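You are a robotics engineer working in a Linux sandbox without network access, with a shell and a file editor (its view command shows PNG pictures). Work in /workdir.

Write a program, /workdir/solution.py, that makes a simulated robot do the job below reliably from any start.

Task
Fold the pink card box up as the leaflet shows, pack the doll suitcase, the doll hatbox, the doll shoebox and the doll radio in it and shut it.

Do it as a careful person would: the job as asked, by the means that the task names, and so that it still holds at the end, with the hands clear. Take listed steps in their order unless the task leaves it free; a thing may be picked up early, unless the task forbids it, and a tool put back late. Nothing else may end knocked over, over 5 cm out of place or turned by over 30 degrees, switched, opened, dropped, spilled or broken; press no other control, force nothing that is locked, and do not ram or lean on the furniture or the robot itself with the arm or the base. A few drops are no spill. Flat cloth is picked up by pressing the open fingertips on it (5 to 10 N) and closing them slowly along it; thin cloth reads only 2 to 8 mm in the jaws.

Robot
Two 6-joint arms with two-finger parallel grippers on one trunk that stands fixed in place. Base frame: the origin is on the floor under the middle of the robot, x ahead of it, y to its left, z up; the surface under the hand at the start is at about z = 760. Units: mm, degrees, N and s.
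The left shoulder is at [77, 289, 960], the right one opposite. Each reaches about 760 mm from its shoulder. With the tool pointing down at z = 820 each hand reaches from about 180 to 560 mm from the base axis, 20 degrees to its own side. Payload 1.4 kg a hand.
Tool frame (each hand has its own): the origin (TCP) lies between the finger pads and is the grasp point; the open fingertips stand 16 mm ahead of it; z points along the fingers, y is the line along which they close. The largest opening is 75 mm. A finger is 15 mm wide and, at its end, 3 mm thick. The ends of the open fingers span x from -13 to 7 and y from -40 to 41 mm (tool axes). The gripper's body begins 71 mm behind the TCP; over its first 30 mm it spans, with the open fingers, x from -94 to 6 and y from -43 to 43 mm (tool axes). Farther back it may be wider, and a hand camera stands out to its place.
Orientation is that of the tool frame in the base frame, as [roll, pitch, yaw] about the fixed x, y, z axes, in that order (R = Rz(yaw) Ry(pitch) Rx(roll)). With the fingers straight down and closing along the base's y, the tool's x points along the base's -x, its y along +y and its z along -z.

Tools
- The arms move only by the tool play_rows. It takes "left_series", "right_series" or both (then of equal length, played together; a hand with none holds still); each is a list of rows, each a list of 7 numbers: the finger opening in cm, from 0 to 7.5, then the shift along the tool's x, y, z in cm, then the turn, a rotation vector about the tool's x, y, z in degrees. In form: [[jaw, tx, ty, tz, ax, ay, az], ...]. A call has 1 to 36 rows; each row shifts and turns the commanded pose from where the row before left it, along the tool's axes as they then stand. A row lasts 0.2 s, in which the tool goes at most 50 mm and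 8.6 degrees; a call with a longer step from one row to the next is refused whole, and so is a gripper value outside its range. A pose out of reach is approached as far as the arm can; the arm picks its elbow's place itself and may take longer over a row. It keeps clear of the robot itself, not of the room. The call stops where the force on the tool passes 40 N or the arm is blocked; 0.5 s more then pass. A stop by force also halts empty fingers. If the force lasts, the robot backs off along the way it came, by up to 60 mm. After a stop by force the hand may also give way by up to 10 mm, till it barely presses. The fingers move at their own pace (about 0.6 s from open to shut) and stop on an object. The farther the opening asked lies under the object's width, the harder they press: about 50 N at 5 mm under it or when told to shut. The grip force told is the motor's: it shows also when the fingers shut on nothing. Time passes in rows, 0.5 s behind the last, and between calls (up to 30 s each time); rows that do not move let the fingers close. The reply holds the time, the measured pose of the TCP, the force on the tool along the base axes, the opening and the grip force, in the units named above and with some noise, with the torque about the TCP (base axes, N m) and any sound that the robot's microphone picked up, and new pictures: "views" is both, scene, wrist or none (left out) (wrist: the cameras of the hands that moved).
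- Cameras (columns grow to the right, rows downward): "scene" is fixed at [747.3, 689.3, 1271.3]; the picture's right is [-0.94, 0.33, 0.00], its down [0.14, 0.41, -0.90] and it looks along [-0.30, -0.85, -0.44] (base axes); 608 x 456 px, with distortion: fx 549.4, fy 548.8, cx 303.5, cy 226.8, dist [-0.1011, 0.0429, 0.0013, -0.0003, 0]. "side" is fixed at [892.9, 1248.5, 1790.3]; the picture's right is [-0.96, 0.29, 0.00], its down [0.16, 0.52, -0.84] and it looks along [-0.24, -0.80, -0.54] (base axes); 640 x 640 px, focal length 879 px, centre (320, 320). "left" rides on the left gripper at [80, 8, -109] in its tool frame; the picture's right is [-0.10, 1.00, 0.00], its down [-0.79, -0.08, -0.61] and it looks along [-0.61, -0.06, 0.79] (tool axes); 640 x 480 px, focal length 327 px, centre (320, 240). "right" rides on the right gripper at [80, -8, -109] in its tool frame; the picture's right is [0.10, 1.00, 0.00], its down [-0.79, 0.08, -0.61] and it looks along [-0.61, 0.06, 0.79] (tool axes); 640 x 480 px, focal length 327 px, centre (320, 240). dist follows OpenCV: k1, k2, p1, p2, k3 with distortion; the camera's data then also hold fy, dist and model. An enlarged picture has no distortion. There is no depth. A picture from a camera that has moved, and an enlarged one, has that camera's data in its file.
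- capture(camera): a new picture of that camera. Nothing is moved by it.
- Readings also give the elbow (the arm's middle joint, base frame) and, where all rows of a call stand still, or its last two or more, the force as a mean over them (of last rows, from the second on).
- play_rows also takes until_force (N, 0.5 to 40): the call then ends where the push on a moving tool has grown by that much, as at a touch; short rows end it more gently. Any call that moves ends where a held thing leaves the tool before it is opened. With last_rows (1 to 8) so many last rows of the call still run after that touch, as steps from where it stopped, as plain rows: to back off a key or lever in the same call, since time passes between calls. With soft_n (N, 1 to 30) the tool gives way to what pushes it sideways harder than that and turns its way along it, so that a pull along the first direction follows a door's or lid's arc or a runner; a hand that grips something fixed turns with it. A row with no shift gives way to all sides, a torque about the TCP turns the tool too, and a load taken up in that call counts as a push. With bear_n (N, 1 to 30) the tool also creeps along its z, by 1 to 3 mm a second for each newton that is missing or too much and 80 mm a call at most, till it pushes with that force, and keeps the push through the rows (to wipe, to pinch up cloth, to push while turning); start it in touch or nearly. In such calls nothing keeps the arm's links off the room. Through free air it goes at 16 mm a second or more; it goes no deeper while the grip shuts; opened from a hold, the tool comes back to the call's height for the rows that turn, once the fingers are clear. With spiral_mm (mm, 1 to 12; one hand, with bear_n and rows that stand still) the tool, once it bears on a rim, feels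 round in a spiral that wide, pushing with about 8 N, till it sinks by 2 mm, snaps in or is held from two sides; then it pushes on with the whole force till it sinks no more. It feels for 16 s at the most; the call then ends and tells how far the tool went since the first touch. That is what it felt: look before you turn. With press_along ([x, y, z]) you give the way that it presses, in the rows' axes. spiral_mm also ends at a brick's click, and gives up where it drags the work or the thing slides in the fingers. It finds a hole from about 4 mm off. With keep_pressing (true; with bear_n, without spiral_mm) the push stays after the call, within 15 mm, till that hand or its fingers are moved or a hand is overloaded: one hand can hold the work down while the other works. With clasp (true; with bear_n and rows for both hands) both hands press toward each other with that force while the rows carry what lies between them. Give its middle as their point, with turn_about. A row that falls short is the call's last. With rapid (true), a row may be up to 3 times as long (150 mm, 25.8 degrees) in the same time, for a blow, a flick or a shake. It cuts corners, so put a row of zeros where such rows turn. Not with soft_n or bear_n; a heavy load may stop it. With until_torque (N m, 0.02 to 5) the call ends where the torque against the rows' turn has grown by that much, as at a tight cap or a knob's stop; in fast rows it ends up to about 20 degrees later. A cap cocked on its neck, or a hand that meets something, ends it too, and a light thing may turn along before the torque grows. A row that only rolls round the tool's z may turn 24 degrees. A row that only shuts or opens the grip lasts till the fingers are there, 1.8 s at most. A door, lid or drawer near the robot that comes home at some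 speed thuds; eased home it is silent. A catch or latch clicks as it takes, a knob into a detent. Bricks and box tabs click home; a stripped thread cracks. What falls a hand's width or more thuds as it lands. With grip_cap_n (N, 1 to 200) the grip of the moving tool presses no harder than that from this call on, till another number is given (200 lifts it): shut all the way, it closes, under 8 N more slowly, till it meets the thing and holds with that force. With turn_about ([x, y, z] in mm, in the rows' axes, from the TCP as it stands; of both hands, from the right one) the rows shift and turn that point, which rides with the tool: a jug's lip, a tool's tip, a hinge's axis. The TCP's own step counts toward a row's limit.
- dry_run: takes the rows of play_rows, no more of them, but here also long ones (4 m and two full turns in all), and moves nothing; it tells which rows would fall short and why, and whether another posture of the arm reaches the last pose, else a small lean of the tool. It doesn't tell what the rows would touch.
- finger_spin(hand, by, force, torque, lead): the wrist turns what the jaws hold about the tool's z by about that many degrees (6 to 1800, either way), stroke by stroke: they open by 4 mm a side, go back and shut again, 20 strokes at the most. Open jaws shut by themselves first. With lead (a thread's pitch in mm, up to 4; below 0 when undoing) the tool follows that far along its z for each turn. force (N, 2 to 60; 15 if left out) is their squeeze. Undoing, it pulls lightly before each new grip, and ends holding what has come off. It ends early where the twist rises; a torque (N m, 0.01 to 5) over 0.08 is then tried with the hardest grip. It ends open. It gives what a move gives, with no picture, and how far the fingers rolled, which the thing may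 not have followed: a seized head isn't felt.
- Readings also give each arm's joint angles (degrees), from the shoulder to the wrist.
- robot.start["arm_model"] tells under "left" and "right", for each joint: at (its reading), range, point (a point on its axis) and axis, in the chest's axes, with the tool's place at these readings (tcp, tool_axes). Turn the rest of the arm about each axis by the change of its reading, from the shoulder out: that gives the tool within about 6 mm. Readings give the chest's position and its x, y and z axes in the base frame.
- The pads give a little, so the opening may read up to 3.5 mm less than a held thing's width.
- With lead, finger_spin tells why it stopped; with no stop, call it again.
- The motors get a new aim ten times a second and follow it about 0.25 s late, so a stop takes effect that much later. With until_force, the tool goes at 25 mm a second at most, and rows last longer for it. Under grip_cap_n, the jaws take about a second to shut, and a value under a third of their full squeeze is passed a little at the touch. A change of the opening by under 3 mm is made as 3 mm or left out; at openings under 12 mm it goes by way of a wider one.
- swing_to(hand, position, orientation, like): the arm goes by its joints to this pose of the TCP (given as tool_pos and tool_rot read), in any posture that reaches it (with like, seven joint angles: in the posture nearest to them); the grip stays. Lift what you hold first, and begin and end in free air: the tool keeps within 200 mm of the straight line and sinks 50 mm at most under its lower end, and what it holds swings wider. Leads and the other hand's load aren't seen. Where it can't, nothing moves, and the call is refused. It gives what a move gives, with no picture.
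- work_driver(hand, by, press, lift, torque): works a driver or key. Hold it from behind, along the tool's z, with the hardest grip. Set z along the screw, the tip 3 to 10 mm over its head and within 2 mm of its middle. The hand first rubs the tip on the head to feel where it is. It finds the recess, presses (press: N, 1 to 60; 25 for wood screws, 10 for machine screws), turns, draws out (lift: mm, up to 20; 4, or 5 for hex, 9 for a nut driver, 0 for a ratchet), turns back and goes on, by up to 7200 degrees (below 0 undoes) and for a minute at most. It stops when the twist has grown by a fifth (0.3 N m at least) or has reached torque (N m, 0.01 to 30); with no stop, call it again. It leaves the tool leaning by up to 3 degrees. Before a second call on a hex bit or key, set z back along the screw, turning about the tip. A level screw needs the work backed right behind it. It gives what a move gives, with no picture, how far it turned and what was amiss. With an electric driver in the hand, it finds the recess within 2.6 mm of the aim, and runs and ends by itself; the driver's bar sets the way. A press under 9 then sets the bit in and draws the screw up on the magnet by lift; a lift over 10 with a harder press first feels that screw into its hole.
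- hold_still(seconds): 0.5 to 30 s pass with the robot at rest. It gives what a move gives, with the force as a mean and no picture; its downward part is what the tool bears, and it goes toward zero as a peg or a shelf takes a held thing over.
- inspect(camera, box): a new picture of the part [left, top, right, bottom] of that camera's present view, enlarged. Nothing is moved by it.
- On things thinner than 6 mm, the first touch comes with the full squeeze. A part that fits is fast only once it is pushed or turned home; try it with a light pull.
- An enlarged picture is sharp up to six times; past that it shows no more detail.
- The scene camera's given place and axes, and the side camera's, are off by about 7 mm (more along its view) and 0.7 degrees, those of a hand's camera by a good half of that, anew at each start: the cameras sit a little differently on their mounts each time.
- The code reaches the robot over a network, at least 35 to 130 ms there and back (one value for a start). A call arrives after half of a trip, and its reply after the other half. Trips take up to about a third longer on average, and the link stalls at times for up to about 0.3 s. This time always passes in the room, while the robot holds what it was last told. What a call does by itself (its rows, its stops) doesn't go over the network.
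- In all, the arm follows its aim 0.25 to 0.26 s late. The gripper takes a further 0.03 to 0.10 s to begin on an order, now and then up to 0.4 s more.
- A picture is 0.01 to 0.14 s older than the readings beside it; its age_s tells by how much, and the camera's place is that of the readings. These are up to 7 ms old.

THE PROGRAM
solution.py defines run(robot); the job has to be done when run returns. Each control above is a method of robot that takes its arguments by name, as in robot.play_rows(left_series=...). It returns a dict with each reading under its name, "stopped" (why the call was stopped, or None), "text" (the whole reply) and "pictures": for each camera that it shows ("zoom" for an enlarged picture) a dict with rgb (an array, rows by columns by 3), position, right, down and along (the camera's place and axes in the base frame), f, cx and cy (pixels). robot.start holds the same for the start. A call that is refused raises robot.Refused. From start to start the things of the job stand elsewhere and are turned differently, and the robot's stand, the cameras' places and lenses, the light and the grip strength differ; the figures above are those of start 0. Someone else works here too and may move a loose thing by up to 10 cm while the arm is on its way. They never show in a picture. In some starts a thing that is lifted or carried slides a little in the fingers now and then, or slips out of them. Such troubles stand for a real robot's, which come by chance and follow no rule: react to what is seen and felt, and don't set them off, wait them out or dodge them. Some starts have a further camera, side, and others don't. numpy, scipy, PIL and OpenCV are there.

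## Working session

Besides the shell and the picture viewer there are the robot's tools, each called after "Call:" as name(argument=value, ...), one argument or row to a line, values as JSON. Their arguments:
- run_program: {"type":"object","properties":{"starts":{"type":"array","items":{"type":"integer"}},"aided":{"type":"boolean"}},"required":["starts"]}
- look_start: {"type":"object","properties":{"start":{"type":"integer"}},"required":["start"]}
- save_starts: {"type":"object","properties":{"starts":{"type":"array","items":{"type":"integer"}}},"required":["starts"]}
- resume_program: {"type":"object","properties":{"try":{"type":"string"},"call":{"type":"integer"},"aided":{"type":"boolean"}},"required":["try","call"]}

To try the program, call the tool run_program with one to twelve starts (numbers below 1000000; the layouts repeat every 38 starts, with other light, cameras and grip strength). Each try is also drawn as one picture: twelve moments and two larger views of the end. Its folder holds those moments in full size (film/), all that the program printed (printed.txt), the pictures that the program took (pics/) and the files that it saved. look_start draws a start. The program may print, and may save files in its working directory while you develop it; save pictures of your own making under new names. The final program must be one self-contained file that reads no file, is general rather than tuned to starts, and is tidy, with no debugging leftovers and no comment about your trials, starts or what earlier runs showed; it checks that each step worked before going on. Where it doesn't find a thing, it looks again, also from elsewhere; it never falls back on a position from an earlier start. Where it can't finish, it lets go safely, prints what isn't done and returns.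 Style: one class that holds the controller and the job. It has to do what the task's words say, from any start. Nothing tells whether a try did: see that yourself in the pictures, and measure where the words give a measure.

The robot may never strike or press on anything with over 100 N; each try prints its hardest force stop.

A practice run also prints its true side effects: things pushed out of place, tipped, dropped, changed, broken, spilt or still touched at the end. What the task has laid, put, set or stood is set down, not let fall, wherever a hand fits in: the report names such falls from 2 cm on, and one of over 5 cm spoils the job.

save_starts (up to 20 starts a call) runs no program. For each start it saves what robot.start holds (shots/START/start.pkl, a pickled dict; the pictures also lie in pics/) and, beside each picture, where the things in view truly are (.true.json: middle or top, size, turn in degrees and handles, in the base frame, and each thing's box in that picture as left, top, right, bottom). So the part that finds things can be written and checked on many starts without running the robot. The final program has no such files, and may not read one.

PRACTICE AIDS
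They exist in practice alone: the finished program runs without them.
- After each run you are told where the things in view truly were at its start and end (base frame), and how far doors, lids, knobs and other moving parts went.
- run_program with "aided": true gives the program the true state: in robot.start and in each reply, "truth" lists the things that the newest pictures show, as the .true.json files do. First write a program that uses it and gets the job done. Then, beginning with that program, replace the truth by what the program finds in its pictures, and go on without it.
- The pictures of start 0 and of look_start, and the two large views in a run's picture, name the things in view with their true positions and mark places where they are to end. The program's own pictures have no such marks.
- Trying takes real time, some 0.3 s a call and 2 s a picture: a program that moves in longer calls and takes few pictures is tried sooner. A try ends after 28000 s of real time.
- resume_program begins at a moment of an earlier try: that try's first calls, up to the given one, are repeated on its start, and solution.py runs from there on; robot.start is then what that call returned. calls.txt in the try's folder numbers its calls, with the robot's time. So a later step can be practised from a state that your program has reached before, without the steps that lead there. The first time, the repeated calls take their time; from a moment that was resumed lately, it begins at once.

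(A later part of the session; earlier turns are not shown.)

```bash
cd /workdir; cat src/a_geom.py
```

```text
"""Folds the pink card box, packs the four doll things in it and shuts it.

Lengths are in mm, angles in degrees. The box frame has its origin on the table under the middle of the
box's bottom, x to the box's right, y toward its lid and z up.
"""
import cv2
import numpy as np
from scipy.spatial.transform import Rotation

TABLE = 760.0
X, Y, Z = np.eye(3)


def turn(vector):
    """Rotation matrices of rotation vectors."""
    vector = np.asarray(vector, float)
    return Rotation.from_rotvec(vector.reshape(-1, 3), degrees=True).as_matrix().reshape(vector.shape + (3,))


def about(axis, angle):
    return turn(np.multiply.outer(np.asarray(angle, float), axis))


def turn_of(matrix):
    return Rotation.from_matrix(matrix).as_rotvec(degrees=True)


def apply(matrix, vector):
    return (matrix @ np.asarray(vector, float)[..., None])[..., 0]


def unit(vector):
    return vector / np.maximum(np.linalg.norm(vector, axis=-1, keepdims=True), 1e-9)


def sin(angle):
    return np.sin(np.radians(angle))


def cos(angle):
    return np.cos(np.radians(angle))


def atan2(y, x):
    return np.degrees(np.arctan2(y, x))


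def acos(value):
    return np.degrees(np.arccos(np.clip(value, -1, 1)))


# ---------------------------------------------------------------- the arms

SIDE = {'left': 1, 'right': -1}
OTHER = {'left': 'right', 'right': 'left'}
LIMITS = np.array([[-148, 173], [-88, 118], [2, 175], [-88, 88], [2, 178], [-118, 118.]])
FLANGE = np.array([[0, 0, 1], [0, 1, 0], [-1, 0, 0.]])
DOWN = np.diag([-1., 1, -1])
UPPER, FORE, WRIST, HAND = 264.0, 252.24, 74.0, np.array([44, 0, 166.3])
FORE_BEND = 13.76
STIFFNESS = np.array([80, 80, 80, 10, 10, 10.])
MOUNT = {hand: (np.array([[-.0976 * s, .9952, 0], [-.787, -.0772 * s, -.6122], [-.6093, -.0597 * s, .7907]]).T,
                np.array([80, 7.8 * s, -109.4])) for hand, s in SIDE.items()}


def arm_foot(hand):
    return np.array([60, 300. * SIDE[hand], 960])


def chain(hand, q):
    """The tool's place and axes, and a point on and the direction of each joint's axis."""
    q, s = np.asarray(q, float), SIDE[hand]
    plane = about(Z, -s * q[..., 0])
    out, across = plane[..., 0], plane[..., 1]
    slope = q[..., 1] + q[..., 2] - 90
    pitch = slope + q[..., 3]
    points = [arm_foot(hand) + 0 * out]
    for length, dip in ((20, 0 * slope), (UPPER, q[..., 1] - 90), (FORE, slope - FORE_BEND), (WRIST, pitch)):
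        points.append(points[-1] + length * (cos(dip)[..., None] * out - sin(dip)[..., None] * Z))
    wrist = plane @ about(Y, pitch)
    axes = wrist @ about(Z, s * (q[..., 4] - 90)) @ about(X, -s * q[..., 5]) @ FLANGE
    directions = [-s * plane[..., 2], across, across, across, s * wrist[..., 2], -s * axes[..., 2]]
    return points[-1] + axes @ HAND, axes, np.stack(points + points[-1:], -2), np.stack(directions, -2)


def forward(hand, q):
    return chain(hand, q)[:2]


def inverse(hand, place, axes):
    """Joint angles for tool poses, and how far they stay inside the arm's reach and limits."""
    s = SIDE[hand]
    wrist = place - axes @ HAND - arm_foot(hand)
    bearing = atan2(wrist[..., 1], wrist[..., 0])
    local = about(Z, -bearing) @ axes
    yaw, pitch = 90 - acos(local[..., 1, 2]), atan2(-local[..., 2, 2], local[..., 0, 2])
    r = np.hypot(wrist[..., 0], wrist[..., 1]) - 20 - WRIST * cos(pitch)
    z = wrist[..., 2] + WRIST * sin(pitch)
    span = np.hypot(r, z)
    elbow = 180 + FORE_BEND - acos((UPPER ** 2 + FORE ** 2 - span ** 2) / (2 * UPPER * FORE))
    shoulder = 90 - atan2(z, r) - acos((UPPER ** 2 + span ** 2 - FORE ** 2) / (2 * UPPER * span))
    rest = np.swapaxes(about(Y, pitch) @ about(Z, yaw) @ FLANGE, -1, -2) @ local
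    q = np.stack([-s * bearing, shoulder, elbow, pitch - shoulder - elbow + 90, 90 + s * yaw,
                  -s * atan2(rest[..., 1, 0], rest[..., 0, 0])], -1)
    room = np.minimum(q - LIMITS[:, 0], LIMITS[:, 1] - q).min(-1)
    return q, np.minimum(room, UPPER + FORE - span)


def jacobian(hand, q, point):
    """Metres that a point of the tool goes for a radian of each joint."""
    _, _, points, directions = chain(hand, q)
    return np.cross(directions, point - points) / 1000


def finger_points(side, opening):
    """Corners of slices through one finger, in the tool frame."""
    slices = ((15.5, -5, 2.2), (8, -13, 3.6), (0, -22, 5), (-13, -39, 7), (-26, -58, 12), (-45, -95, 20), (-65, -95, 23))
    return np.array([[[x, side * (opening / 2 + y), z] for x, y in ((6.5, 0), (6.5, thick), (back, thick), (back, 0))]
                     for z, back, thick in slices])


def hand_balls(opening):
    """Balls [x, y, z, radius] that outline the hand, in the tool frame."""
    balls = []
    for side in (1, -1):
        slices = finger_points(side, opening)
        for upper, lower in zip(slices[:-1], slices[1:]):
            for u in (0, .5):
                a, b, c, d = upper + u * (lower - upper)
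                count = int((a[0] - d[0]) / 9) + 2
                balls += [[*p, 0] for p in np.r_[np.linspace(a, d, count), np.linspace(b, c, count)]]
    balls += [[x, y, -80, 15] for x in np.linspace(-82, -8, 5) for y in np.linspace(-30, 30, 4)]
    balls += [[-44, 0, z, 33] for z in (-110, -135, -166)]
    balls += [[x, 0, -124, 14] for x in (0, 20, 40, 60)] + [[90, 0, -117, 27]]
    return np.array(balls)


def link_balls(points, directions, side):
    """Balls that outline the wrist with its motor, the forearm and the upper arm."""
    shares = [(3, 0, 42), (3, .5, 38), (3, 1, 38)] + [(k, u, 44) for k in (1, 2) for u in (.4, .6, .8)] + \
             [(2, 0, 52), (2, .2, 50)]
    centres = [points[..., k, :] * (1 - u) + points[..., k + 1, :] * u for k, u, _ in shares]
    centres += [points[..., 4, :] + side * out * directions[..., 4, :] for out in (45, 70)]
    return np.stack(centres, -2), np.array([radius for _, _, radius in shares] + [38, 38.])


# ---------------------------------------------------------------- the box

def box_panels():
    """name: parent, a point on the crease, its direction, the outline (anticlockwise), its cut edges."""
    def mirror(outline):
        return [(-x, y) for x, y in outline][::-1]

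    def both(half):
        return half + mirror(half)

    panels = {
        'base': (None, (0, 0), (1, 0), both([(96.5, -71.5), (96.5, 71.5)]), []),
        'front': ('base', (0, -71.5), (-1, 0), both([(98, -119.5), (98, -71.5)]), [0, 2]),
        'top': ('front', (0, -119.5), (-1, 0), both([(93.5, -126.4), (93.5, -119.5)]), []),
        'inner': ('top', (0, -126.4), (-1, 0), both([(90.4, -172.9), (93.5, -126.4)]), [0, 2]),
        'back': ('base', (0, 71.5), (1, 0), both([(96.3, 71.5), (96.3, 119.5)]), [0, 2]),
        'lid': ('back', (0, 119.5), (1, 0), both([(92, 119.5), (92, 253.2)]), []),
        'flap': ('lid', (0, 253.2), (1, 0), both([(87, 253.2), (75.3, 293.5)]), [0, 1, 2])}
    for tag, s in (('R', 1), ('L', -1)):
        for name, parent, point, axis, outline, cuts in (
                ('side', 'base', (96.5, 0), (0, -1), [(96.5, -68.3), (144.6, -68.3), (144.6, 68.3), (96.5, 68.3)], [1]),
                ('ear', 'side' + tag, (0, -68.3), (-1, 0),
                 [(99.6, -68.3), (99.6, -128.3), (132.8, -128.3), (142.9, -108), (142.9, -68.3)], [0, 1, 2, 3]),
                ('rear', 'side' + tag, (0, 68.3), (1, 0),
                 [(99.6, 68.3), (142.9, 68.3), (142.9, 104), (132.8, 124), (99.6, 124)], [1, 2, 3, 4]),
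                ('wing', 'lid', (92, 0), (0, -1),
                 [(92, 125), (99, 126), (107, 131), (115.5, 141), (124, 153), (132, 170), (132, 231.4), (92, 247)],
                 [1, 2, 3, 4, 5, 6])):
            if s < 0:
                outline, cuts = mirror(outline), [(len(outline) - 2 - i) % len(outline) for i in cuts]
            panels[name + tag] = (parent, (s * point[0], point[1]), (axis[0], s * axis[1]), outline, cuts)
    return {name: (parent, np.array([*point, 1.5]), np.array([*axis, 0.]), np.array(outline, float), cuts)
            for name, (parent, point, axis, outline, cuts) in panels.items()}


PANELS = box_panels()
NAMES = list(PANELS)
NUMBER = {name: k for k, name in enumerate(NAMES)}


def carriers(name):
    """The panels whose creases move this one."""
    return [name] + carriers(PANELS[name][0]) if PANELS[name][0] else []


CARRIED = np.array([[other in carriers(name) for other in NAMES] for name in NAMES])


def panel_frames(angles):
    """Turn and shift that take each panel from the flat blank to its place in the box frame."""
    turns = turn(np.array([panel[2] for panel in PANELS.values()]) * np.asarray(angles)[:, None])
    axes, shifts = [np.eye(3)], [np.zeros(3)]
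    for k, (parent, point, *_) in list(enumerate(PANELS.values()))[1:]:
        axes.append(axes[NUMBER[parent]] @ turns[k])
        shifts.append(axes[NUMBER[parent]] @ (point - turns[k] @ point) + shifts[NUMBER[parent]])
    return np.array(axes), np.array(shifts)


def edge_samples(step=4):
    """Rows [panel, x, y, outward x, outward y] along the blank's cut edges."""
    rows = []
    for k, (name, (_, _, _, outline, cuts)) in enumerate(PANELS.items()):
        edges = [(outline[i], outline[(i + 1) % len(outline)]) for i in cuts]
        if name == 'base':
            for x0, x1 in ((34.5, 71.1), (-71.1, -34.5)):
                edges += [((x0, -62.8), (x1, -62.8)), ((x1, -67.5), (x0, -67.5))]
        if name == 'inner':
            edges += [((x0, y), (x1, y)) for x0, x1, y in ((-90.4, -71, -172.9), (-68, -38, -175.7), (-35, 35, -172.9),
                                                           (38, 68, -175.7), (71, 90.4, -172.9))]
        for a, b in np.array(edges, float).reshape(-1, 2, 2):
            count, along = max(1, int(np.linalg.norm(b - a) / step)), unit(b - a)
            rows += [[k, *(a + (b - a) * (i + .5) / count), along[1], -along[0]] for i in range(count)]
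    return np.array(rows)


EDGES = edge_samples()


def outside(name, flat):
    """How far points of the flat blank lie outside a panel's outline (below zero: inside)."""
    outline = PANELS[name][3]
    along = unit(np.roll(outline, -1, 0) - outline)
    normals = np.c_[along[:, 1], -along[:, 0]]
    return (flat[..., :2] @ normals.T - (outline * normals).sum(1)).max(-1)


def panel_gap(frames, name, points):
    """Distance of points of the box frame from a panel."""
    k = NUMBER[name]
    flat = (points - frames[1][k]) @ frames[0][k]
    beside, above = outside(name, flat), abs(flat[..., 2] - 1.5) - 1.5
    return np.hypot(np.maximum(beside, 0), np.maximum(above, 0)) + np.minimum(np.maximum(beside, above), 0)


def card_between(frames, eye, points, own, upto=.995):
    """Whether the ray from the eye to each point meets a panel other than its own."""
    met = np.zeros(len(points), bool)
    for k, name in enumerate(NAMES):
        start = (eye - frames[1][k]) @ frames[0][k]
        ray = (points - eye) @ frames[0][k]
        share = (1.5 - start[2]) / np.where(abs(ray[:, 2]) < 1e-9, 1e-9, ray[:, 2])
        met |= (outside(name, start + share[:, None] * ray) < 0) & (share > 0) & (share < upto) & (own != k)
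    return met


# ---------------------------------------------------------------- pictures

def project(picture, points):
    """Pixels of points given in the camera's axes."""
    x, y = (points[..., i] / np.maximum(points[..., 2], 1) for i in (0, 1))
    if picture.get('dist') is not None:
        k1, k2, p1, p2, k3 = picture['dist']
        r2 = np.minimum(x * x + y * y, 1.5)
        gain = 1 + k1 * r2 + k2 * r2 ** 2 + k3 * r2 ** 3
        x, y = x * gain + 2 * p1 * x * y + p2 * (r2 + 2 * x * x), y * gain + p1 * (r2 + 2 * y * y) + 2 * p2 * x * y
    return np.stack([picture['f'] * x + picture['cx'], picture.get('fy', picture['f']) * y + picture['cy']], -1)


def told_camera(picture):
    u, _, v = np.linalg.svd(np.array([picture['right'], picture['down'], picture['along']], float).T)
    return u @ v, np.array(picture['position'], float)


def sample(image, pixels):
    pixels = pixels.astype(np.float32)
    return cv2.remap(image, pixels[..., 0], pixels[..., 1], cv2.INTER_LINEAR, borderMode=cv2.BORDER_REPLICATE)


def fingertip(picture, guess, reach=30):
    """The pixel of a dark finger's apex near a guess, or None."""
    zoom, (x0, y0) = 4, (guess - reach).astype(int)
    grey = picture['rgb'][y0:y0 + int(2.4 * reach), x0:x0 + 2 * reach].max(2).astype(np.float32)
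    grey = cv2.GaussianBlur(cv2.resize(grey, None, fx=zoom, fy=zoom, interpolation=cv2.INTER_CUBIC), (0, 0), 2)
    level = (np.percentile(grey, 2) + np.percentile(grey, 60)) / 2
    for _ in range(2):
        dark = cv2.morphologyEx((grey < level).astype(np.uint8), cv2.MORPH_OPEN, np.ones((9, 9), np.uint8))
        _, labels, stats, _ = cv2.connectedComponentsWithStats(dark)
        rooted = [k for k in np.unique(labels[-1]) if k]
        if not rooted:
            return None
        rows, columns = np.nonzero(labels == max(rooted, key=lambda k: stats[k, 4]))
        top = rows.min()
        if not 3 * zoom <= top < len(grey) - 6 * zoom:
            return None
        middle = columns[rows < top + 3 * zoom].mean()
        j = int(middle)
        level = (grey[top + 3 * zoom:top + 5 * zoom, j].mean()
                 + np.median(grey[max(0, top - 5 * zoom):top - 2 * zoom, max(0, j - 8):j + 8])) / 2
    return np.array([x0 + (middle + .5) / zoom - .5, y0 + top / zoom - .5])
```

```bash
cd /workdir; cat src/b_core.py
```

```text
# The estimate: the box's x, y and yaw; its creases; for each arm the joint offsets, the camera's mount and the
# foot's place; each fixed camera's error; and the play of the joints in the newest picture.
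BOX, CREASES = np.arange(3), np.arange(3, 18)
ARM = {'left': np.arange(18, 35), 'right': np.arange(35, 52)}
FIXED = {'scene': np.arange(52, 58), 'side': np.arange(58, 64)}
PLAY = np.arange(64, 70)
PLAY_SPREAD = np.array([.12, .06, .06, .1, .1, .1])


class Trouble(Exception):
    """A step can't be done."""


class BoxJob:
    def __init__(self, robot):
        self.robot, self.reply = robot, robot.start
        self.random = np.random.default_rng(0)
        self.x = np.zeros(70)
        spread = np.r_[15, 15, 2, [.2] * 15, ([2] * 6 + [4, 4, 9] + [.5] * 3 + [5, 5, 3, .2, .2]) * 2,
                       [7, 7, 12, .7, .7, .7] * 2, PLAY_SPREAD]
        self.P = np.diag(spread ** 2)
        self.aim = {hand: forward(hand, self.reading(hand)) for hand in SIDE}
        self.goal = {hand: self.reading(hand) for hand in SIDE}
        self.jaw = {hand: 75.0 for hand in SIDE}
        self.drag = {hand: np.array([.25, .55, .5, .38, .38, .35]) for hand in SIDE}
        self.blocks = {}

    # ------------------------------------------------------------ where things are

    def reading(self, hand):
        return np.array(self.reply[hand + '_joint angles'], float)[[0, 1, 3, 4, 5, 6]]

    def opening(self, hand):
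        return float(self.reply[hand + '_grip_width'])

    def angle(self, name):
        return self.x[CREASES[NUMBER[name]]]

    def angles(self, **changes):
        angles = self.x[CREASES]
        for name, angle in changes.items():
            angles[NUMBER[name]] = angle
        return angles

    def box_frame(self, x=None):
        x = self.x if x is None else x
        return about(Z, x[2]), np.array([x[0], x[1], TABLE])

    def arm_frame(self, hand, x=None):
        """Turn and shift from the frame in which an arm's joints are reckoned to the box frame."""
        x = self.x if x is None else x
        axes, origin = self.box_frame(x)
        error = x[ARM[hand]]
        tilt = turn([*error[15:], 0])
        return axes.T @ tilt, axes.T @ (arm_foot(hand) - tilt @ arm_foot(hand) + error[12:15] - origin)

    def tool(self, hand, q=None, x=None):
        """The tool's true place and axes in the box frame, at these joint readings."""
        x = self.x if x is None else x
        axes, shift = self.arm_frame(hand, x)
        place, tool = forward(hand, (self.reading(hand) if q is None else q) + x[ARM[hand][:6]])
        return place @ axes.T + shift, axes @ tool

    def joints(self, hand, place, tool):
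        """The joint readings that put the tool at poses of the box frame, and the room left in reach."""
        axes, shift = self.arm_frame(hand)
        q, room = inverse(hand, (place - shift) @ axes, axes.T @ tool)
        q = q - self.x[ARM[hand][:6]]
        return q, np.minimum(room, np.minimum(q - LIMITS[:, 0], LIMITS[:, 1] - q).min(-1))

    def mount(self, hand, x):
        axes, place = MOUNT[hand]
        return axes @ turn(x[ARM[hand][9:12]]), place + axes @ x[ARM[hand][6:9]]

    def camera(self, picture, x):
        """A picture's camera in the box frame."""
        name = picture['name']
        if name in SIDE:
            place, tool = self.tool(name, picture['joints'][name] + x[PLAY], x)
            axes, offset = self.mount(name, x)
            return tool @ axes, place + tool @ offset
        (axes, place), (box, origin) = picture['told'], self.box_frame(x)
        return box.T @ axes @ turn(x[FIXED[name][3:]]), box.T @ (place + axes @ x[FIXED[name][:3]] - origin)

    def arm_balls(self, hand, q, opening):
        """Centres (box frame) and radii of the balls that outline an arm."""
        axes, shift = self.arm_frame(hand)
        place, tool, points, directions = chain(hand, q + self.x[ARM[hand][:6]])
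        balls, (links, radii) = hand_balls(opening), link_balls(points, directions, SIDE[hand])
        centres = np.concatenate([place[..., None, :] + balls[:, :3] @ np.swapaxes(tool, -1, -2), links], -2)
        return centres @ axes.T + shift, np.r_[balls[:, 3], radii]

    # ------------------------------------------------------------ seeing

    def shoot(self, name, box=None):
        if box is None:
            return self.develop(name, self.robot.capture(camera=name)['pictures'][name])
        return self.develop(name, self.robot.inspect(camera=name, box=[int(v) for v in box])['pictures']['zoom'])

    def develop(self, name, picture):
        image = cv2.GaussianBlur(picture['rgb'].astype(np.float32), (0, 0), .6)
        return dict(picture, name=name, image=image, told=told_camera(picture),
                    joints={hand: self.reading(hand) for hand in SIDE},
                    openings={hand: self.opening(hand) for hand in SIDE})

    def arm_mask(self, picture, x):
        """The pixels that the arms may cover."""
        axes, eye = self.camera(picture, x)
        mask = np.zeros(picture['rgb'].shape[:2], np.uint8)
        for hand in SIDE:
            q, opening = picture['joints'][hand], picture['openings'][hand]
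            place, tool = self.tool(hand, q, x)
            own = hand == picture['name']
            for side in (1, -1):
                seen = (finger_points(side, opening) @ tool.T + place - eye) @ axes
                for piece in np.concatenate([seen[:-1], seen[1:]], 1):
                    if piece[:, 2].min() > 10:
                        cv2.fillConvexPoly(mask, cv2.convexHull(np.int32(project(picture, piece))), 1)
            centres, radii = self.arm_balls(hand, q, opening)
            for centre, radius in zip((centres - eye) @ axes, radii):
                if radius > 0 and centre[2] > 2 * radius and not (own and radius > 15):
                    cv2.circle(mask, np.int32(project(picture, centre)).tolist(),
                               int(1.3 * radius * picture['f'] / centre[2]), 1, -1)
        return cv2.dilate(mask, np.ones((9, 9), np.uint8))

    def edge_marks(self, picture, x, reach, mask):
        """Finds the card's cut edges near where the estimate x puts them."""
        axes, eye = self.camera(picture, x)
        frames = panel_frames(x[CREASES])
        k = EDGES[:, 0].astype(int)
        turns, shifts = frames[0][k], frames[1][k]
        normal = turns[:, :, 2]
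        facing = (normal * unit(eye - apply(turns, np.c_[EDGES[:, 1:3], 0 * k + 1.5]) - shifts)).sum(1)
        flat = np.c_[EDGES[:, 1:3], np.where(facing > 0, 3., 0.)]
        points, outward = apply(turns, flat) + shifts, apply(turns[:, :, :2], EDGES[:, 3:5])

        def pixel(p):
            return project(picture, (p - eye) @ axes)

        at = pixel(points)
        along = unit(pixel(points + np.cross(normal, outward)) - at)
        across = np.c_[along[:, 1], -along[:, 0]]
        across *= np.sign((across * (pixel(points + outward) - at)).sum(1))[:, None]
        cut = ((pixel(points - 3 * normal * np.sign(facing)[:, None]) - at) * across).sum(1)
        use = (abs(facing) > .2) & ((points - eye) @ axes[:, 2] > 30) & (at > 3).all(1) & \
              (at < np.array(mask.shape[::-1]) - 4).all(1)
        use &= ~card_between(frames, eye, points - 2 * outward, k) & ~card_between(frames, eye, points, k)
        use &= (cut > 1.5) | (k == 0) | ~card_between(frames, eye, points + 2.5 * outward, k, 9)
        use[use] = mask[at[use, 1].astype(int), at[use, 0].astype(int)] == 0
        if not use.any():
            return None
        k, flat, at, along, across = k[use], flat[use], at[use], along[use], across[use]
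        steps = np.arange(-reach - 4, reach + 4.01, .5)
        grid = at[:, None] + steps[:, None] * across[:, None]
        colour = sum(sample(picture['image'], grid + j * along[:, None]) for j in (-1, 0, 1)) / 3
        pink = colour[..., 0] - colour[..., 1]
        fall, inside = pink[:, 6:-10] - pink[:, 10:-6], pink[:, 2:-14]
        good = (inside > .14 * colour[:, 2:-14, 0]) & (inside > 14) & \
               (np.minimum(pink[:, 11:-5], pink[:, 13:-3]) < .72 * inside) & (sample(mask, grid)[:, 12:-4] == 0)
        score = np.where(good, fall / np.maximum(inside, 1), 0)
        peak = (score >= np.roll(score, 1, 1)) & (score > np.roll(score, -1, 1)) & (score > .16)
        peak[:, [0, -1]] = False
        weight = np.where(peak, np.minimum(score, .4) * np.exp(-.5 * (steps[8:-8] / (.8 * reach)) ** 2), 0)
        found, best = weight.max(1) > 0, np.clip(weight.argmax(1), 1, fall.shape[1] - 2)
        a, b, c = (fall[np.arange(len(k)), best + j] for j in (-1, 0, 1))
        offset = steps[8:-8][best] + .5 * np.clip(.5 * (a - c) / np.minimum(a - 2 * b + c, -1e-6), -1, 1)
        return dict(panel=k[found], flat=flat[found], across=across[found], sought=k,
                    pixel=(at + offset[:, None] * across)[found])

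    def edge_misses(self, picture, x, marks):
        """How far the estimate x misses the marks, in pixels, and how that changes with x."""
        axes, eye = self.camera(picture, x)
        turns, shifts = panel_frames(x[CREASES])
        k = marks['panel']
        points = apply(turns[k], marks['flat']) + shifts[k]

        def miss(p):
            return ((project(picture, (p - eye) @ axes) - marks['pixel']) * marks['across']).sum(1)

        misses = miss(points)
        slope = np.stack([miss(points + .01 * e) - misses for e in (X, Y, Z)], 1) / .01
        by_camera = -np.c_[slope, np.radians(np.cross(points - eye, slope))]
        name = picture['name']
        free = np.r_[BOX, ARM[name], PLAY] if name in SIDE else np.r_[BOX, FIXED[name]]
        J = np.zeros((len(k), len(x)))
        for i in free:
            moved_axes, moved_eye = self.camera(picture, x + .01 * (np.arange(len(x)) == i))
            change = moved_axes @ axes.T
            J[:, i] = by_camera @ np.r_[moved_eye - eye, np.degrees(change[[2, 0, 1], [1, 2, 0]])] / .01
        for j, (_, point, axis, *_) in enumerate(PANELS.values()):
            swing = np.cross(turns[j] @ axis, points - turns[j] @ point - shifts[j])
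            J[:, CREASES[j]] = np.radians((slope * swing).sum(1)) * CARRIED[k, j]
        return misses, J

    def fit(self, picture, x, reaches, mask):
        """Fits the estimate to a picture, beginning at x. Gives a score, the estimate, its information and the marks."""
        known = np.linalg.inv(self.P)
        for reach in reaches:
            marks = self.edge_marks(picture, x, reach, mask)
            if marks is None or len(marks['panel']) < 8:
                return -np.inf, x, known, None
            misses, J = self.edge_misses(picture, x, marks)
            for scale in np.maximum(.6, reach / np.array([3, 5, 7, 9])):
                weight = .25 / (1 + (misses / scale) ** 2) ** 2 / scale ** 2
                information = known + J.T * weight @ J
                step = -np.linalg.solve(information, J.T @ (weight * misses) + known @ (x - self.x))
                x, misses = x + step, misses + J @ step
        marks['misses'] = misses
        return np.exp(-misses ** 2).sum() - (x - self.x) @ known @ (x - self.x), x, information, marks

    def study(self, picture, tries=1):
        """Takes a picture's edges into the estimate."""
        self.forget(PLAY, PLAY_SPREAD)
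        self.x[PLAY] = 0
        if picture['name'] in SIDE and picture['openings'][picture['name']] > 30:
            self.study_fingers(picture)
        mask = self.arm_mask(picture, self.x)
        starts = [self.x] + list(self.random.multivariate_normal(self.x, self.P * .6, tries - 1))
        reaches = (20, 12, 6, 3, 3) if tries > 1 else (10, 6, 3, 3)
        _, x, information, marks = max((self.fit(picture, x, reaches, mask) for x in starts), key=lambda fit: fit[0])
        if marks is not None:
            self.x, self.P = x, np.linalg.inv(information)
        return marks

    def study_fingers(self, picture):
        """The fingertips in a hand's own picture tell where its camera sits."""
        hand = picture['name']

        def pixels(x):
            axes, place = self.mount(hand, x)
            tips = np.array([[7, side * (picture['openings'][hand] / 2 + 1.3), 13.2] for side in (1, -1)])
            return project(picture, (tips - place) @ axes).ravel()

        tips = [fingertip(picture, guess + [0, 4]) for guess in pixels(self.x).reshape(2, 2)]
        if all(tip is not None for tip in tips):
            self.measure(lambda x: pixels(x) - np.ravel(tips), ARM[hand][6:12], 1.0)

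    def measure(self, miss, free, spread):
        """Takes a measurement into the estimate, unless it is too unlikely."""
        misses = np.atleast_1d(miss(self.x))
        J = np.zeros((len(misses), len(self.x)))
        for i in free:
            J[:, i] = (miss(self.x + .01 * (np.arange(len(self.x)) == i)) - misses) / .01
        expected = J @ self.P @ J.T + spread ** 2 * np.eye(len(misses))
        if misses @ np.linalg.solve(expected, misses) > 12 + 2 * len(misses):
            return False
        gain = self.P @ J.T @ np.linalg.inv(expected)
        self.x, self.P = self.x - gain @ misses, self.P - gain @ expected @ gain.T
        return True

    def forget(self, which, spread):
        self.P[which], self.P[:, which] = 0, 0
        self.P[which, which] = np.square(spread)

    def doubt(self, which, spread):
        self.P[which, which] += np.square(spread)

    # ------------------------------------------------------------ keeping clear

    def gaps(self, hand, q, opening, angles=None, skip=(), other=None):
        """The arm's least distance from the table, the card, the things around and the other arm."""
        centres, radii = self.arm_balls(hand, q, opening)
        frames = panel_frames(self.angles() if angles is None else angles)
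        gaps = {'table': (centres[..., 2] - radii).min(-1)}
        for name in NAMES:
            if name not in skip:
                gaps[name] = (panel_gap(frames, name, centres) - radii).min(-1)
        axes, origin = self.box_frame()
        big = (radii > 0) | (np.arange(len(radii)) % 7 == 0)
        world = centres[..., big, :] @ axes.T + origin
        for name, (block_axes, middle, half) in self.blocks.items():
            if name not in skip:
                beyond = abs((world - middle) @ block_axes) - half
                gaps[name] = (np.linalg.norm(np.maximum(beyond, 0), axis=-1) + np.minimum(beyond.max(-1), 0)
                              - radii[big]).min(-1)
        if 'arm' not in skip:
            other = (self.reading(OTHER[hand]), self.jaw[OTHER[hand]]) if other is None else other
            theirs, their_radii = self.arm_balls(OTHER[hand], *other)
            mine, theirs = centres[..., big, :], theirs[big]
            squares = (mine ** 2).sum(-1)[..., None] + (theirs ** 2).sum(-1) - 2 * mine @ theirs.T
            gaps['arm'] = (np.sqrt(np.maximum(squares, 0)) - radii[big, None] - their_radii[big]).min((-1, -2))
        return gaps

    def clearance(self, hand, q, opening, **options):
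        return np.min(list(self.gaps(hand, q, opening, **options).values()), 0)

    def way_between(self, hand, start, end, opening, margin):
        """Joint readings of a free way from start to end, through as few stops as can be found."""
        def line(a, b):
            return np.linspace(a, b, int(abs(b - a).max() / 2.5) + 2)

        def free(a, b):
            q = line(a, b)
            ease = np.minimum(abs(q - start).max(1) / 2 + ends[0], abs(q - end).max(1) / 2 + ends[1])
            return (self.clearance(hand, q, opening) >= np.minimum(margin, ease)).all()

        ends = self.clearance(hand, np.array([start, end]), opening) - 1
        if free(start, end):
            return [end]
        trees = [[[start]], [[end]]]
        for count in range(400):
            tree, other = trees[count % 2], trees[1 - count % 2]
            branch = tree[self.random.integers(len(tree))]
            stop = branch[-1] + self.random.random() * .5 * (other[0][0] - branch[-1]) + \
                self.random.random() * (self.random.normal(size=6) * [10, 8, 12, 20, 20, 30] - [0, 15, 0, 0, 0, 0])
            stop = np.clip(stop, LIMITS[:, 0] + 6, LIMITS[:, 1] - 6)
            if inverse(hand, *forward(hand, stop))[1] < 3 or abs(inverse(hand, *forward(hand, stop))[0] - stop).max() > .1 \
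                    or not free(branch[-1], stop):
                continue
            tree.append(branch + [stop])
            for rest in sorted(other, key=lambda b: len(b) * 30 + abs(b[-1] - stop).max())[:3]:
                if free(stop, rest[-1]):
                    way = tree[-1] + rest[::-1]
                    return (way[::-1] if count % 2 else way)[1:]
        raise Trouble(f'the {hand} arm finds no free way')

    # ------------------------------------------------------------ moving

    def note(self, reply):
        self.reply = reply

    def rows(self, hand, goals, jaws, extra=None):
        """Rows that lead the joints through these readings, with an allowance for their friction."""
        rows, last = [], self.goal[hand]
        for i, (goal, jaw) in enumerate(zip(goals, jaws)):
            order = goal + self.drag[hand] * np.clip((goal - last) / .06, -1, 1) + (0 if extra is None else extra[i])
            (place, axes), (old_place, old_axes) = forward(hand, order), self.aim[hand]
            swing = turn_of(old_axes.T @ axes)
            count = int(max(np.linalg.norm(place - old_place) / 48, np.linalg.norm(swing) / 8.4)) + 1
            for j in range(count):
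                shift = (old_axes @ turn(swing * j / count)).T @ (place - old_place) / count
                rows.append([float(v) for v in (np.clip(jaw, 0, 75) / 10, *shift / 10, *swing / count)])
            self.aim[hand], last = (place, axes), goal
        self.goal[hand], self.jaw[hand] = last, float(jaws[-1])
        return rows

    def play(self, hand, goals, jaw=None, extra=None, **options):
        goals = np.reshape(goals, (-1, 6))
        rows = self.rows(hand, goals, np.broadcast_to(self.jaw[hand] if jaw is None else jaw, len(goals)), extra)
        for i in range(0, len(rows), 36):
            self.note(self.robot.play_rows(**{hand + '_series': rows[i:i + 36]}, **options))
            if self.reply['stopped'] or 'out of reach' in self.reply['text']:
                self.aim[hand], self.goal[hand] = forward(hand, self.reading(hand)), self.reading(hand)
                return False
        return True

    def travel(self, hand, end, jaw=None, margin=12):
        """Takes a hand through free air to these joint readings."""
        jaw = self.jaw[hand] if jaw is None else jaw
        stops = [self.reading(hand)] + self.way_between(hand, self.reading(hand), end, max(jaw, self.jaw[hand]), margin)
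        goals = []
        for a, b in zip(stops[:-1], stops[1:]):
            places, axes = forward(hand, np.linspace(a, b, 9))
            length = np.linalg.norm(np.diff(places, axis=0), axis=1).max() * 8
            swing = np.linalg.norm(turn_of(np.swapaxes(axes[:-1], 1, 2) @ axes[1:]), axis=1).max() * 8
            count = int(max(length / 30, swing / 6)) + 2
            share = np.linspace(0, 1, count + 1)[1:, None]
            goals += list(a + (b - a) * (share - .1 * sin(360 * share)))
        return self.play(hand, goals, jaw)

    def settle(self, hand, within=.6):
        """Brings a hand that is in free air to its goal."""
        for _ in range(3):
            goal, q = self.goal[hand], self.reading(hand)
            if np.linalg.norm(forward(hand, q)[0] - forward(hand, goal)[0]) < within:
                return
            pull = inverse(hand, *self.aim[hand])[0] - q
            way = np.where(abs(goal - q) > .06, np.sign(goal - q), 0)
            self.play(hand, goal, extra=[np.where(pull * way > .7 * self.drag[hand], pull, way * self.drag[hand])])

    def line(self, hand, place, axes=None, step=8):
        """Joint readings along a straight line from the hand's goal to a pose of the box frame."""
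        start, start_axes = self.tool(hand, self.goal[hand])
        swing = np.zeros(3) if axes is None else turn_of(axes @ start_axes.T)
        share = np.linspace(0, 1, int(max(np.linalg.norm(place - start), 2 * np.linalg.norm(swing)) / step) + 2)[1:, None]
        return self.joints(hand, start + share * (place - start), turn(share * swing) @ start_axes)[0]

    def push(self, hand, q, force, tip=(0, 0, 15)):
        """What to add to joint readings so that a point of the tool pushes with a force (box frame)."""
        place, axes = forward(hand, q)
        lever = jacobian(hand, q, (place + axes @ np.array(tip, float))[..., None, :])
        return np.degrees(apply(lever, np.asarray(force, float) @ self.arm_frame(hand)[0]) / STIFFNESS)

    def leans(self, most=60, count=6000):
        """Random tool axes that lean from straight down by no more than so much."""
        lean, bearing = most * np.sqrt(self.random.random(count)), self.random.uniform(0, 360, count)
        return turn(np.c_[cos(bearing), sin(bearing), 0 * lean] * lean[:, None]) @ \
            about(Z, self.random.uniform(0, 360, count)) @ DOWN

    # ------------------------------------------------------------ getting to know the arms

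    def calibrate(self, hand, count=5):
        """Looks at the blank from several sides, so that the estimate learns the arm's errors."""
        axes = self.leans(55, 20000)
        places = self.random.uniform([-170, -140, 70], [170, 140, 170], (len(axes), 3))
        q, room = self.joints(hand, places, axes)
        eye, view = places + axes @ MOUNT[hand][1], axes @ MOUNT[hand][0] @ unit(Z - .25 * Y)
        spot = eye - view * (eye[:, 2:] / np.minimum(view[:, 2:], -.01))
        q = q[(room > 7) & (view[:, 2] < -.5) & (abs(spot[:, 0]) < 80) & (abs(spot[:, 1] - 10) < 120)][:150]
        q = q[self.clearance(hand, q, 75) > 45]
        seen = []
        for i in range(count):
            weights = np.array([2, 1.5, 1, 1, 1.5, .6])
            if seen:
                k = np.min([np.linalg.norm((q - old) * weights, axis=1) for old in seen], 0).argmax()
            else:
                k = np.linalg.norm((q - self.reading(hand)) * weights, axis=1).argmin()
            seen.append(q[k])
            self.travel(hand, q[k], 75, margin=35)
            self.study(self.shoot(hand), tries=10 if i < 3 else 1)
```

```bash
cd /workdir; cat src/d_dev.py; cat dev/lib.py dev/util.py dev/mont.py; ls runs; ls src
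```

```text
import pickle, time, os
np.set_printoptions(precision=1, suppress=True, linewidth=220)
TRUE = {'front': 'front wall', 'top': 'wall top', 'inner': 'inner wall', 'back': 'back wall', 'lid': 'lid', 'flap': 'lid flap',
        'sideR': 'right side', 'sideL': 'left side', 'earR': 'right front ear', 'earL': 'left front ear',
        'rearR': 'right back ear', 'rearL': 'left back ear', 'wingR': 'right lid wing', 'wingL': 'left lid wing'}


class Dev(BoxJob):
    def __init__(self, robot):
        self.log, self.tr, self.calls = [], {}, 0
        super().__init__(robot)
        self.take_truth(robot.start)

    def shoot(self, name, box=None):
        self.calls += 1
        return super().shoot(name, box)

    def take_truth(self, reply):
        self.fresh = {t['name'].replace('pink card box', '').strip(): t for t in reply.get('truth', [])}
        self.tr.update(self.fresh)

    def note(self, reply):
        self.reply = reply
        self.calls += 1
        self.take_truth(reply)
        self.log.append(dict(r={k: v for k, v in reply.items() if k != 'pictures'}, aim=dict(self.aim), goal=dict(self.goal), x=self.x.copy(), call=self.calls))
        ex = [l for l in reply['text'].split('\n') if not l.startswith(('t:', 'left_', 'right_', 'chest')) and 'joints allow' not in l]
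        if ex: print('   !!', self.calls, ex)

    def ta(self, *names):
        return ' '.join(f"{n}={self.tr[TRUE[n]]['now']:.0f}{'' if TRUE[n] in self.fresh else '?'}" for n in (names or TRUE) if TRUE[n] in self.tr and (names or abs(self.tr[TRUE[n]]['now']) > 1.5))

    def tb(self):
        t = self.tr['']; return np.array([*t['centre'][:2], t['yaw']])

    def use_truth(self, box=False):
        for n, m in TRUE.items():
            if m in self.tr: self.x[CREASES[NUMBER[n]]] = self.tr[m]['now']
        if box: self.x[BOX] = self.tb()

    def dev_blocks(self):
        axes, origin = self.box_frame()
        def block(lo, hi):
            lo, hi = np.array(lo, float), np.array(hi, float); return axes, origin + axes @ (lo + hi) / 2, (hi - lo) / 2
        self.blocks = {'swing': block((260, -20, 0), (500, 300, 215)), 'leaflet': block((-200, 320, 0), (200, 500, 260)),
                       'tray': block((-500, -300, 0), (-175, 300, 25)),
                       'beam': (np.eye(3), np.array([30, 0, 800.]), np.array([135, 420, 50.])),
                       'post': (np.eye(3), np.array([20, 0, 1200.]), np.array([40, 30, 400.]))}

    def status(self, hand, tag='', tip=(0, 0, 15), names=()):
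        p, R = self.tool(hand); g, G = self.tool(hand, self.goal[hand])
        F = self.box_frame()[0].T @ np.array(self.reply[hand + '_contact_force'])
        print(f'{self.calls:3d} {tag} tip', p + R @ tip, 'err', p + R @ tip - g - G @ tip, 'F', F, 'w', self.opening(hand), self.ta(*names), 'box', self.tb())

    def zoom(self, name, point, size):
        pic = self.develop(name, self.robot.start['pictures'][name]) if not hasattr(self, 'first') else self.first[name]
        axes, eye = self.camera(pic, self.x); c = (np.array(point, float) - eye) @ axes; u = project(pic, c); r = size / 2 * pic['f'] / c[2]
        H, W = pic['rgb'].shape[:2]; u = np.clip(u, [r, .75 * r], [W - r, H - .75 * r])
        return self.shoot(name, [u[0] - r, u[1] - .75 * r, u[0] + r, u[1] + .75 * r])

    def tipzoom(self, hand, tip, r=60):
        axes, place = self.mount(hand, self.x); u = project(self.first[hand], (np.array(tip, float) - place) @ axes)
        return self.shoot(hand, [u[0] - r, u[1] - .75 * r, u[0] + r, u[1] + .75 * r])

    def begin(self):
        self.x[BOX] = self.tb(); self.forget(BOX, [.4, .4, .3]); self.dev_blocks()
        self.first = {n: self.develop(n, p) for n, p in self.reply['pictures'].items()}
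        for n in ('scene', 'side'):
            if n in self.first: self.study(self.first[n], 5)

    def park(self, hand):
        self.travel(hand, np.array([-25 if hand == 'left' else -10, -5, 95, 70, 90, 0.]), margin=25)

    def study(self, picture, tries=1):
        t = time.time(); m = super().study(picture, tries)
        if m is not None: print('   study', picture['name'], len(m['sought']), (abs(m['misses']) < .7).sum(), 'play', self.x[PLAY] / PLAY_SPREAD, f'{time.time() - t:.2f}s')
        else: print('   study failed')
        return m

    def save(self, name='state.pkl'):
        keep = {k: getattr(self, k) for k in ('x', 'P', 'aim', 'goal', 'jaw', 'drag', 'blocks', 'calls', 'tr')}
        keep['first'] = {n: {k: (v if k not in ('rgb', 'image') else np.zeros(v.shape[:2] + (0,))) for k, v in p.items()} for n, p in self.first.items()}
        pickle.dump(keep, open(name, 'wb')); pickle.dump(self.log, open('log.pkl', 'wb'))
        print('saved', name, 'at call', self.calls)

    def load(self, path):
        self.__dict__.update(pickle.load(open(path, 'rb'))); self.take_truth(self.reply)

    def press(c, h, spots, others, force=15, most=40):
        R = c.leans(most); spots = np.array(spots, float)[c.random.integers(len(spots), size=len(R))]
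        P = np.c_[spots, np.full(len(R), 3.)] - R @ [6.5, 0, 15.5]
        q, room = c.joints(h, P, R); up, room2 = c.joints(h, P + 30 * Z, R)
        ok = np.nonzero((room > 8) & (room2 > 8) & (R[:, 2, 0] < -abs(R[:, 2, 1])))[0][:300]
        g = np.min([c.gaps(h, q[ok], 0, other=o, skip=NAMES)['arm'] for o in others], 0)
        G = c.gaps(h, q[ok], 0, skip=('base', 'arm')); G.pop('table'); g2 = np.min(list(G.values()), 0)
        k = ok[(np.minimum(g, 50) + .05 * g + 3 * np.minimum(g2, 12)).argmax()]
        print('press lean', acos(-R[k, 2, 2]), spots[k], q[k], 'gap', g.max())
        c.travel(h, up[k], 0); c.play(h, c.line(h, P[k], step=6))
        c.play(h, [q[k]] * 3, extra=[c.push(h, q[k], [0, 0, -force * u]) for u in (.4, .8, 1.2)]); c.status(h, 'pressed', tip=(6.5, 0, 15.5))

    def unpress(c, h):
        c.play(h, c.line(h, c.tool(h, c.goal[h])[0] + 35 * Z, step=10))
import sys,types,numpy as np,pickle,cv2,os
from util import start,truth,montage,loadpic,glob
src=''.join(open('/workdir/src/'+f).read() for f in ('a_geom.py','b_core.py','c_job.py','d_dev.py') if os.path.exists('/workdir/src/'+f))
open('/workdir/dev/_all.py','w').write(src)
from _all import *
def fake(s):
    d=start(s); d['truth']=list(truth(s).values())
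    return Dev(types.SimpleNamespace(start=d))
import json,glob,pickle,numpy as np,cv2
from PIL import Image
def truth(s):
    T={}
    for f in glob.glob(f'/workdir/shots/{s}/pics/*.true.json'):
        for t in json.load(open(f))['things']: T[t['name']]=t
    return T
def start(s): return pickle.load(open(f'/workdir/shots/{s}/start.pkl','rb'))
def Rz(a):
    a=np.radians(a); return np.array([[np.cos(a),-np.sin(a),0],[np.sin(a),np.cos(a),0],[0,0,1]])
def proj(p,P):
    R=np.array([p['right'],p['down'],p['along']],float)
    q=(np.asarray(P,float)-np.array(p['position']))@R.T
    x=q[...,0]/q[...,2]; y=q[...,1]/q[...,2]
    if 'dist' in p:
        k1,k2,p1,p2,k3=p['dist']; r2=x*x+y*y; g=1+k1*r2+k2*r2*r2+k3*r2**3
        x,y=x*g+2*p1*x*y+p2*(r2+2*x*x), y*g+p1*(r2+2*y*y)+2*p2*x*y
    u=np.stack([p['f']*x+p['cx'],p.get('fy',p['f'])*y+p['cy']],-1)
    u[q[...,2]<=0]=-1e4
    return u
def rect(p,c,yaw,x0,x1,y0,y1,sc,z=763):
    X,Y=np.meshgrid(np.arange(x0,x1,1/sc),np.arange(y1,y0,-1/sc))
    P=np.stack([X,Y,0*X],-1)@Rz(yaw).T+np.array([c[0],c[1],z])
    u=proj(p,P).astype(np.float32)
    return cv2.remap(p['rgb'],u[...,0],u[...,1],cv2.INTER_CUBIC)
def loadpic(path):
    p=json.load(open(path[:-4]+'.json')); p['rgb']=np.array(Image.open(path).convert('RGB')); return p
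def montage(ims,n,out):
    h=max(i.shape[0] for i in ims); w=max(i.shape[1] for i in ims)
    W=np.zeros((h*((len(ims)+n-1)//n),w*n,3),np.uint8)
    for k,i in enumerate(ims): W[(k//n)*h:(k//n)*h+i.shape[0],(k%n)*w:(k%n)*w+i.shape[1]]=i
    Image.fromarray(W).save(out)
import sys
from util import *
run=sys.argv[1]; pat=sys.argv[2] if len(sys.argv)>2 else ''; n=int(sys.argv[3]) if len(sys.argv)>3 else 3; sc=float(sys.argv[4]) if len(sys.argv)>4 else 1
import re
d=glob.glob(f'/workdir/runs/{run}_*')[0]
fs=[f for f in sorted(glob.glob(d+'/pics/*.png'),key=lambda f:(int(f.split('/')[-1].split('_')[0]),f)) if re.search(pat,f.split('/')[-1]) and not f.split('/')[-1].startswith('000')]
ims=[]
for f in fs:
    im=cv2.resize(np.array(Image.open(f).convert('RGB')),None,fx=sc,fy=sc,interpolation=cv2.INTER_AREA); cv2.putText(im,f.split('/')[-1][:-4],(3,15),0,.5,(0,255,0),1); ims.append(im)
print(len(ims)); montage(ims,n,'/workdir/m1.png')
003_start5
004_start10
005_start10
006_start10
007_start5
008_start25
009_start25
009_start34
010_start25
011_start25
012_start25
013_start25
014_start25
015_start25
016_start25
017_start25
018_start25
019_start25
020_start25
a_geom.py
b_core.py
d_dev.py
e1.py
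e2.py
e3.py
mk.sh
```

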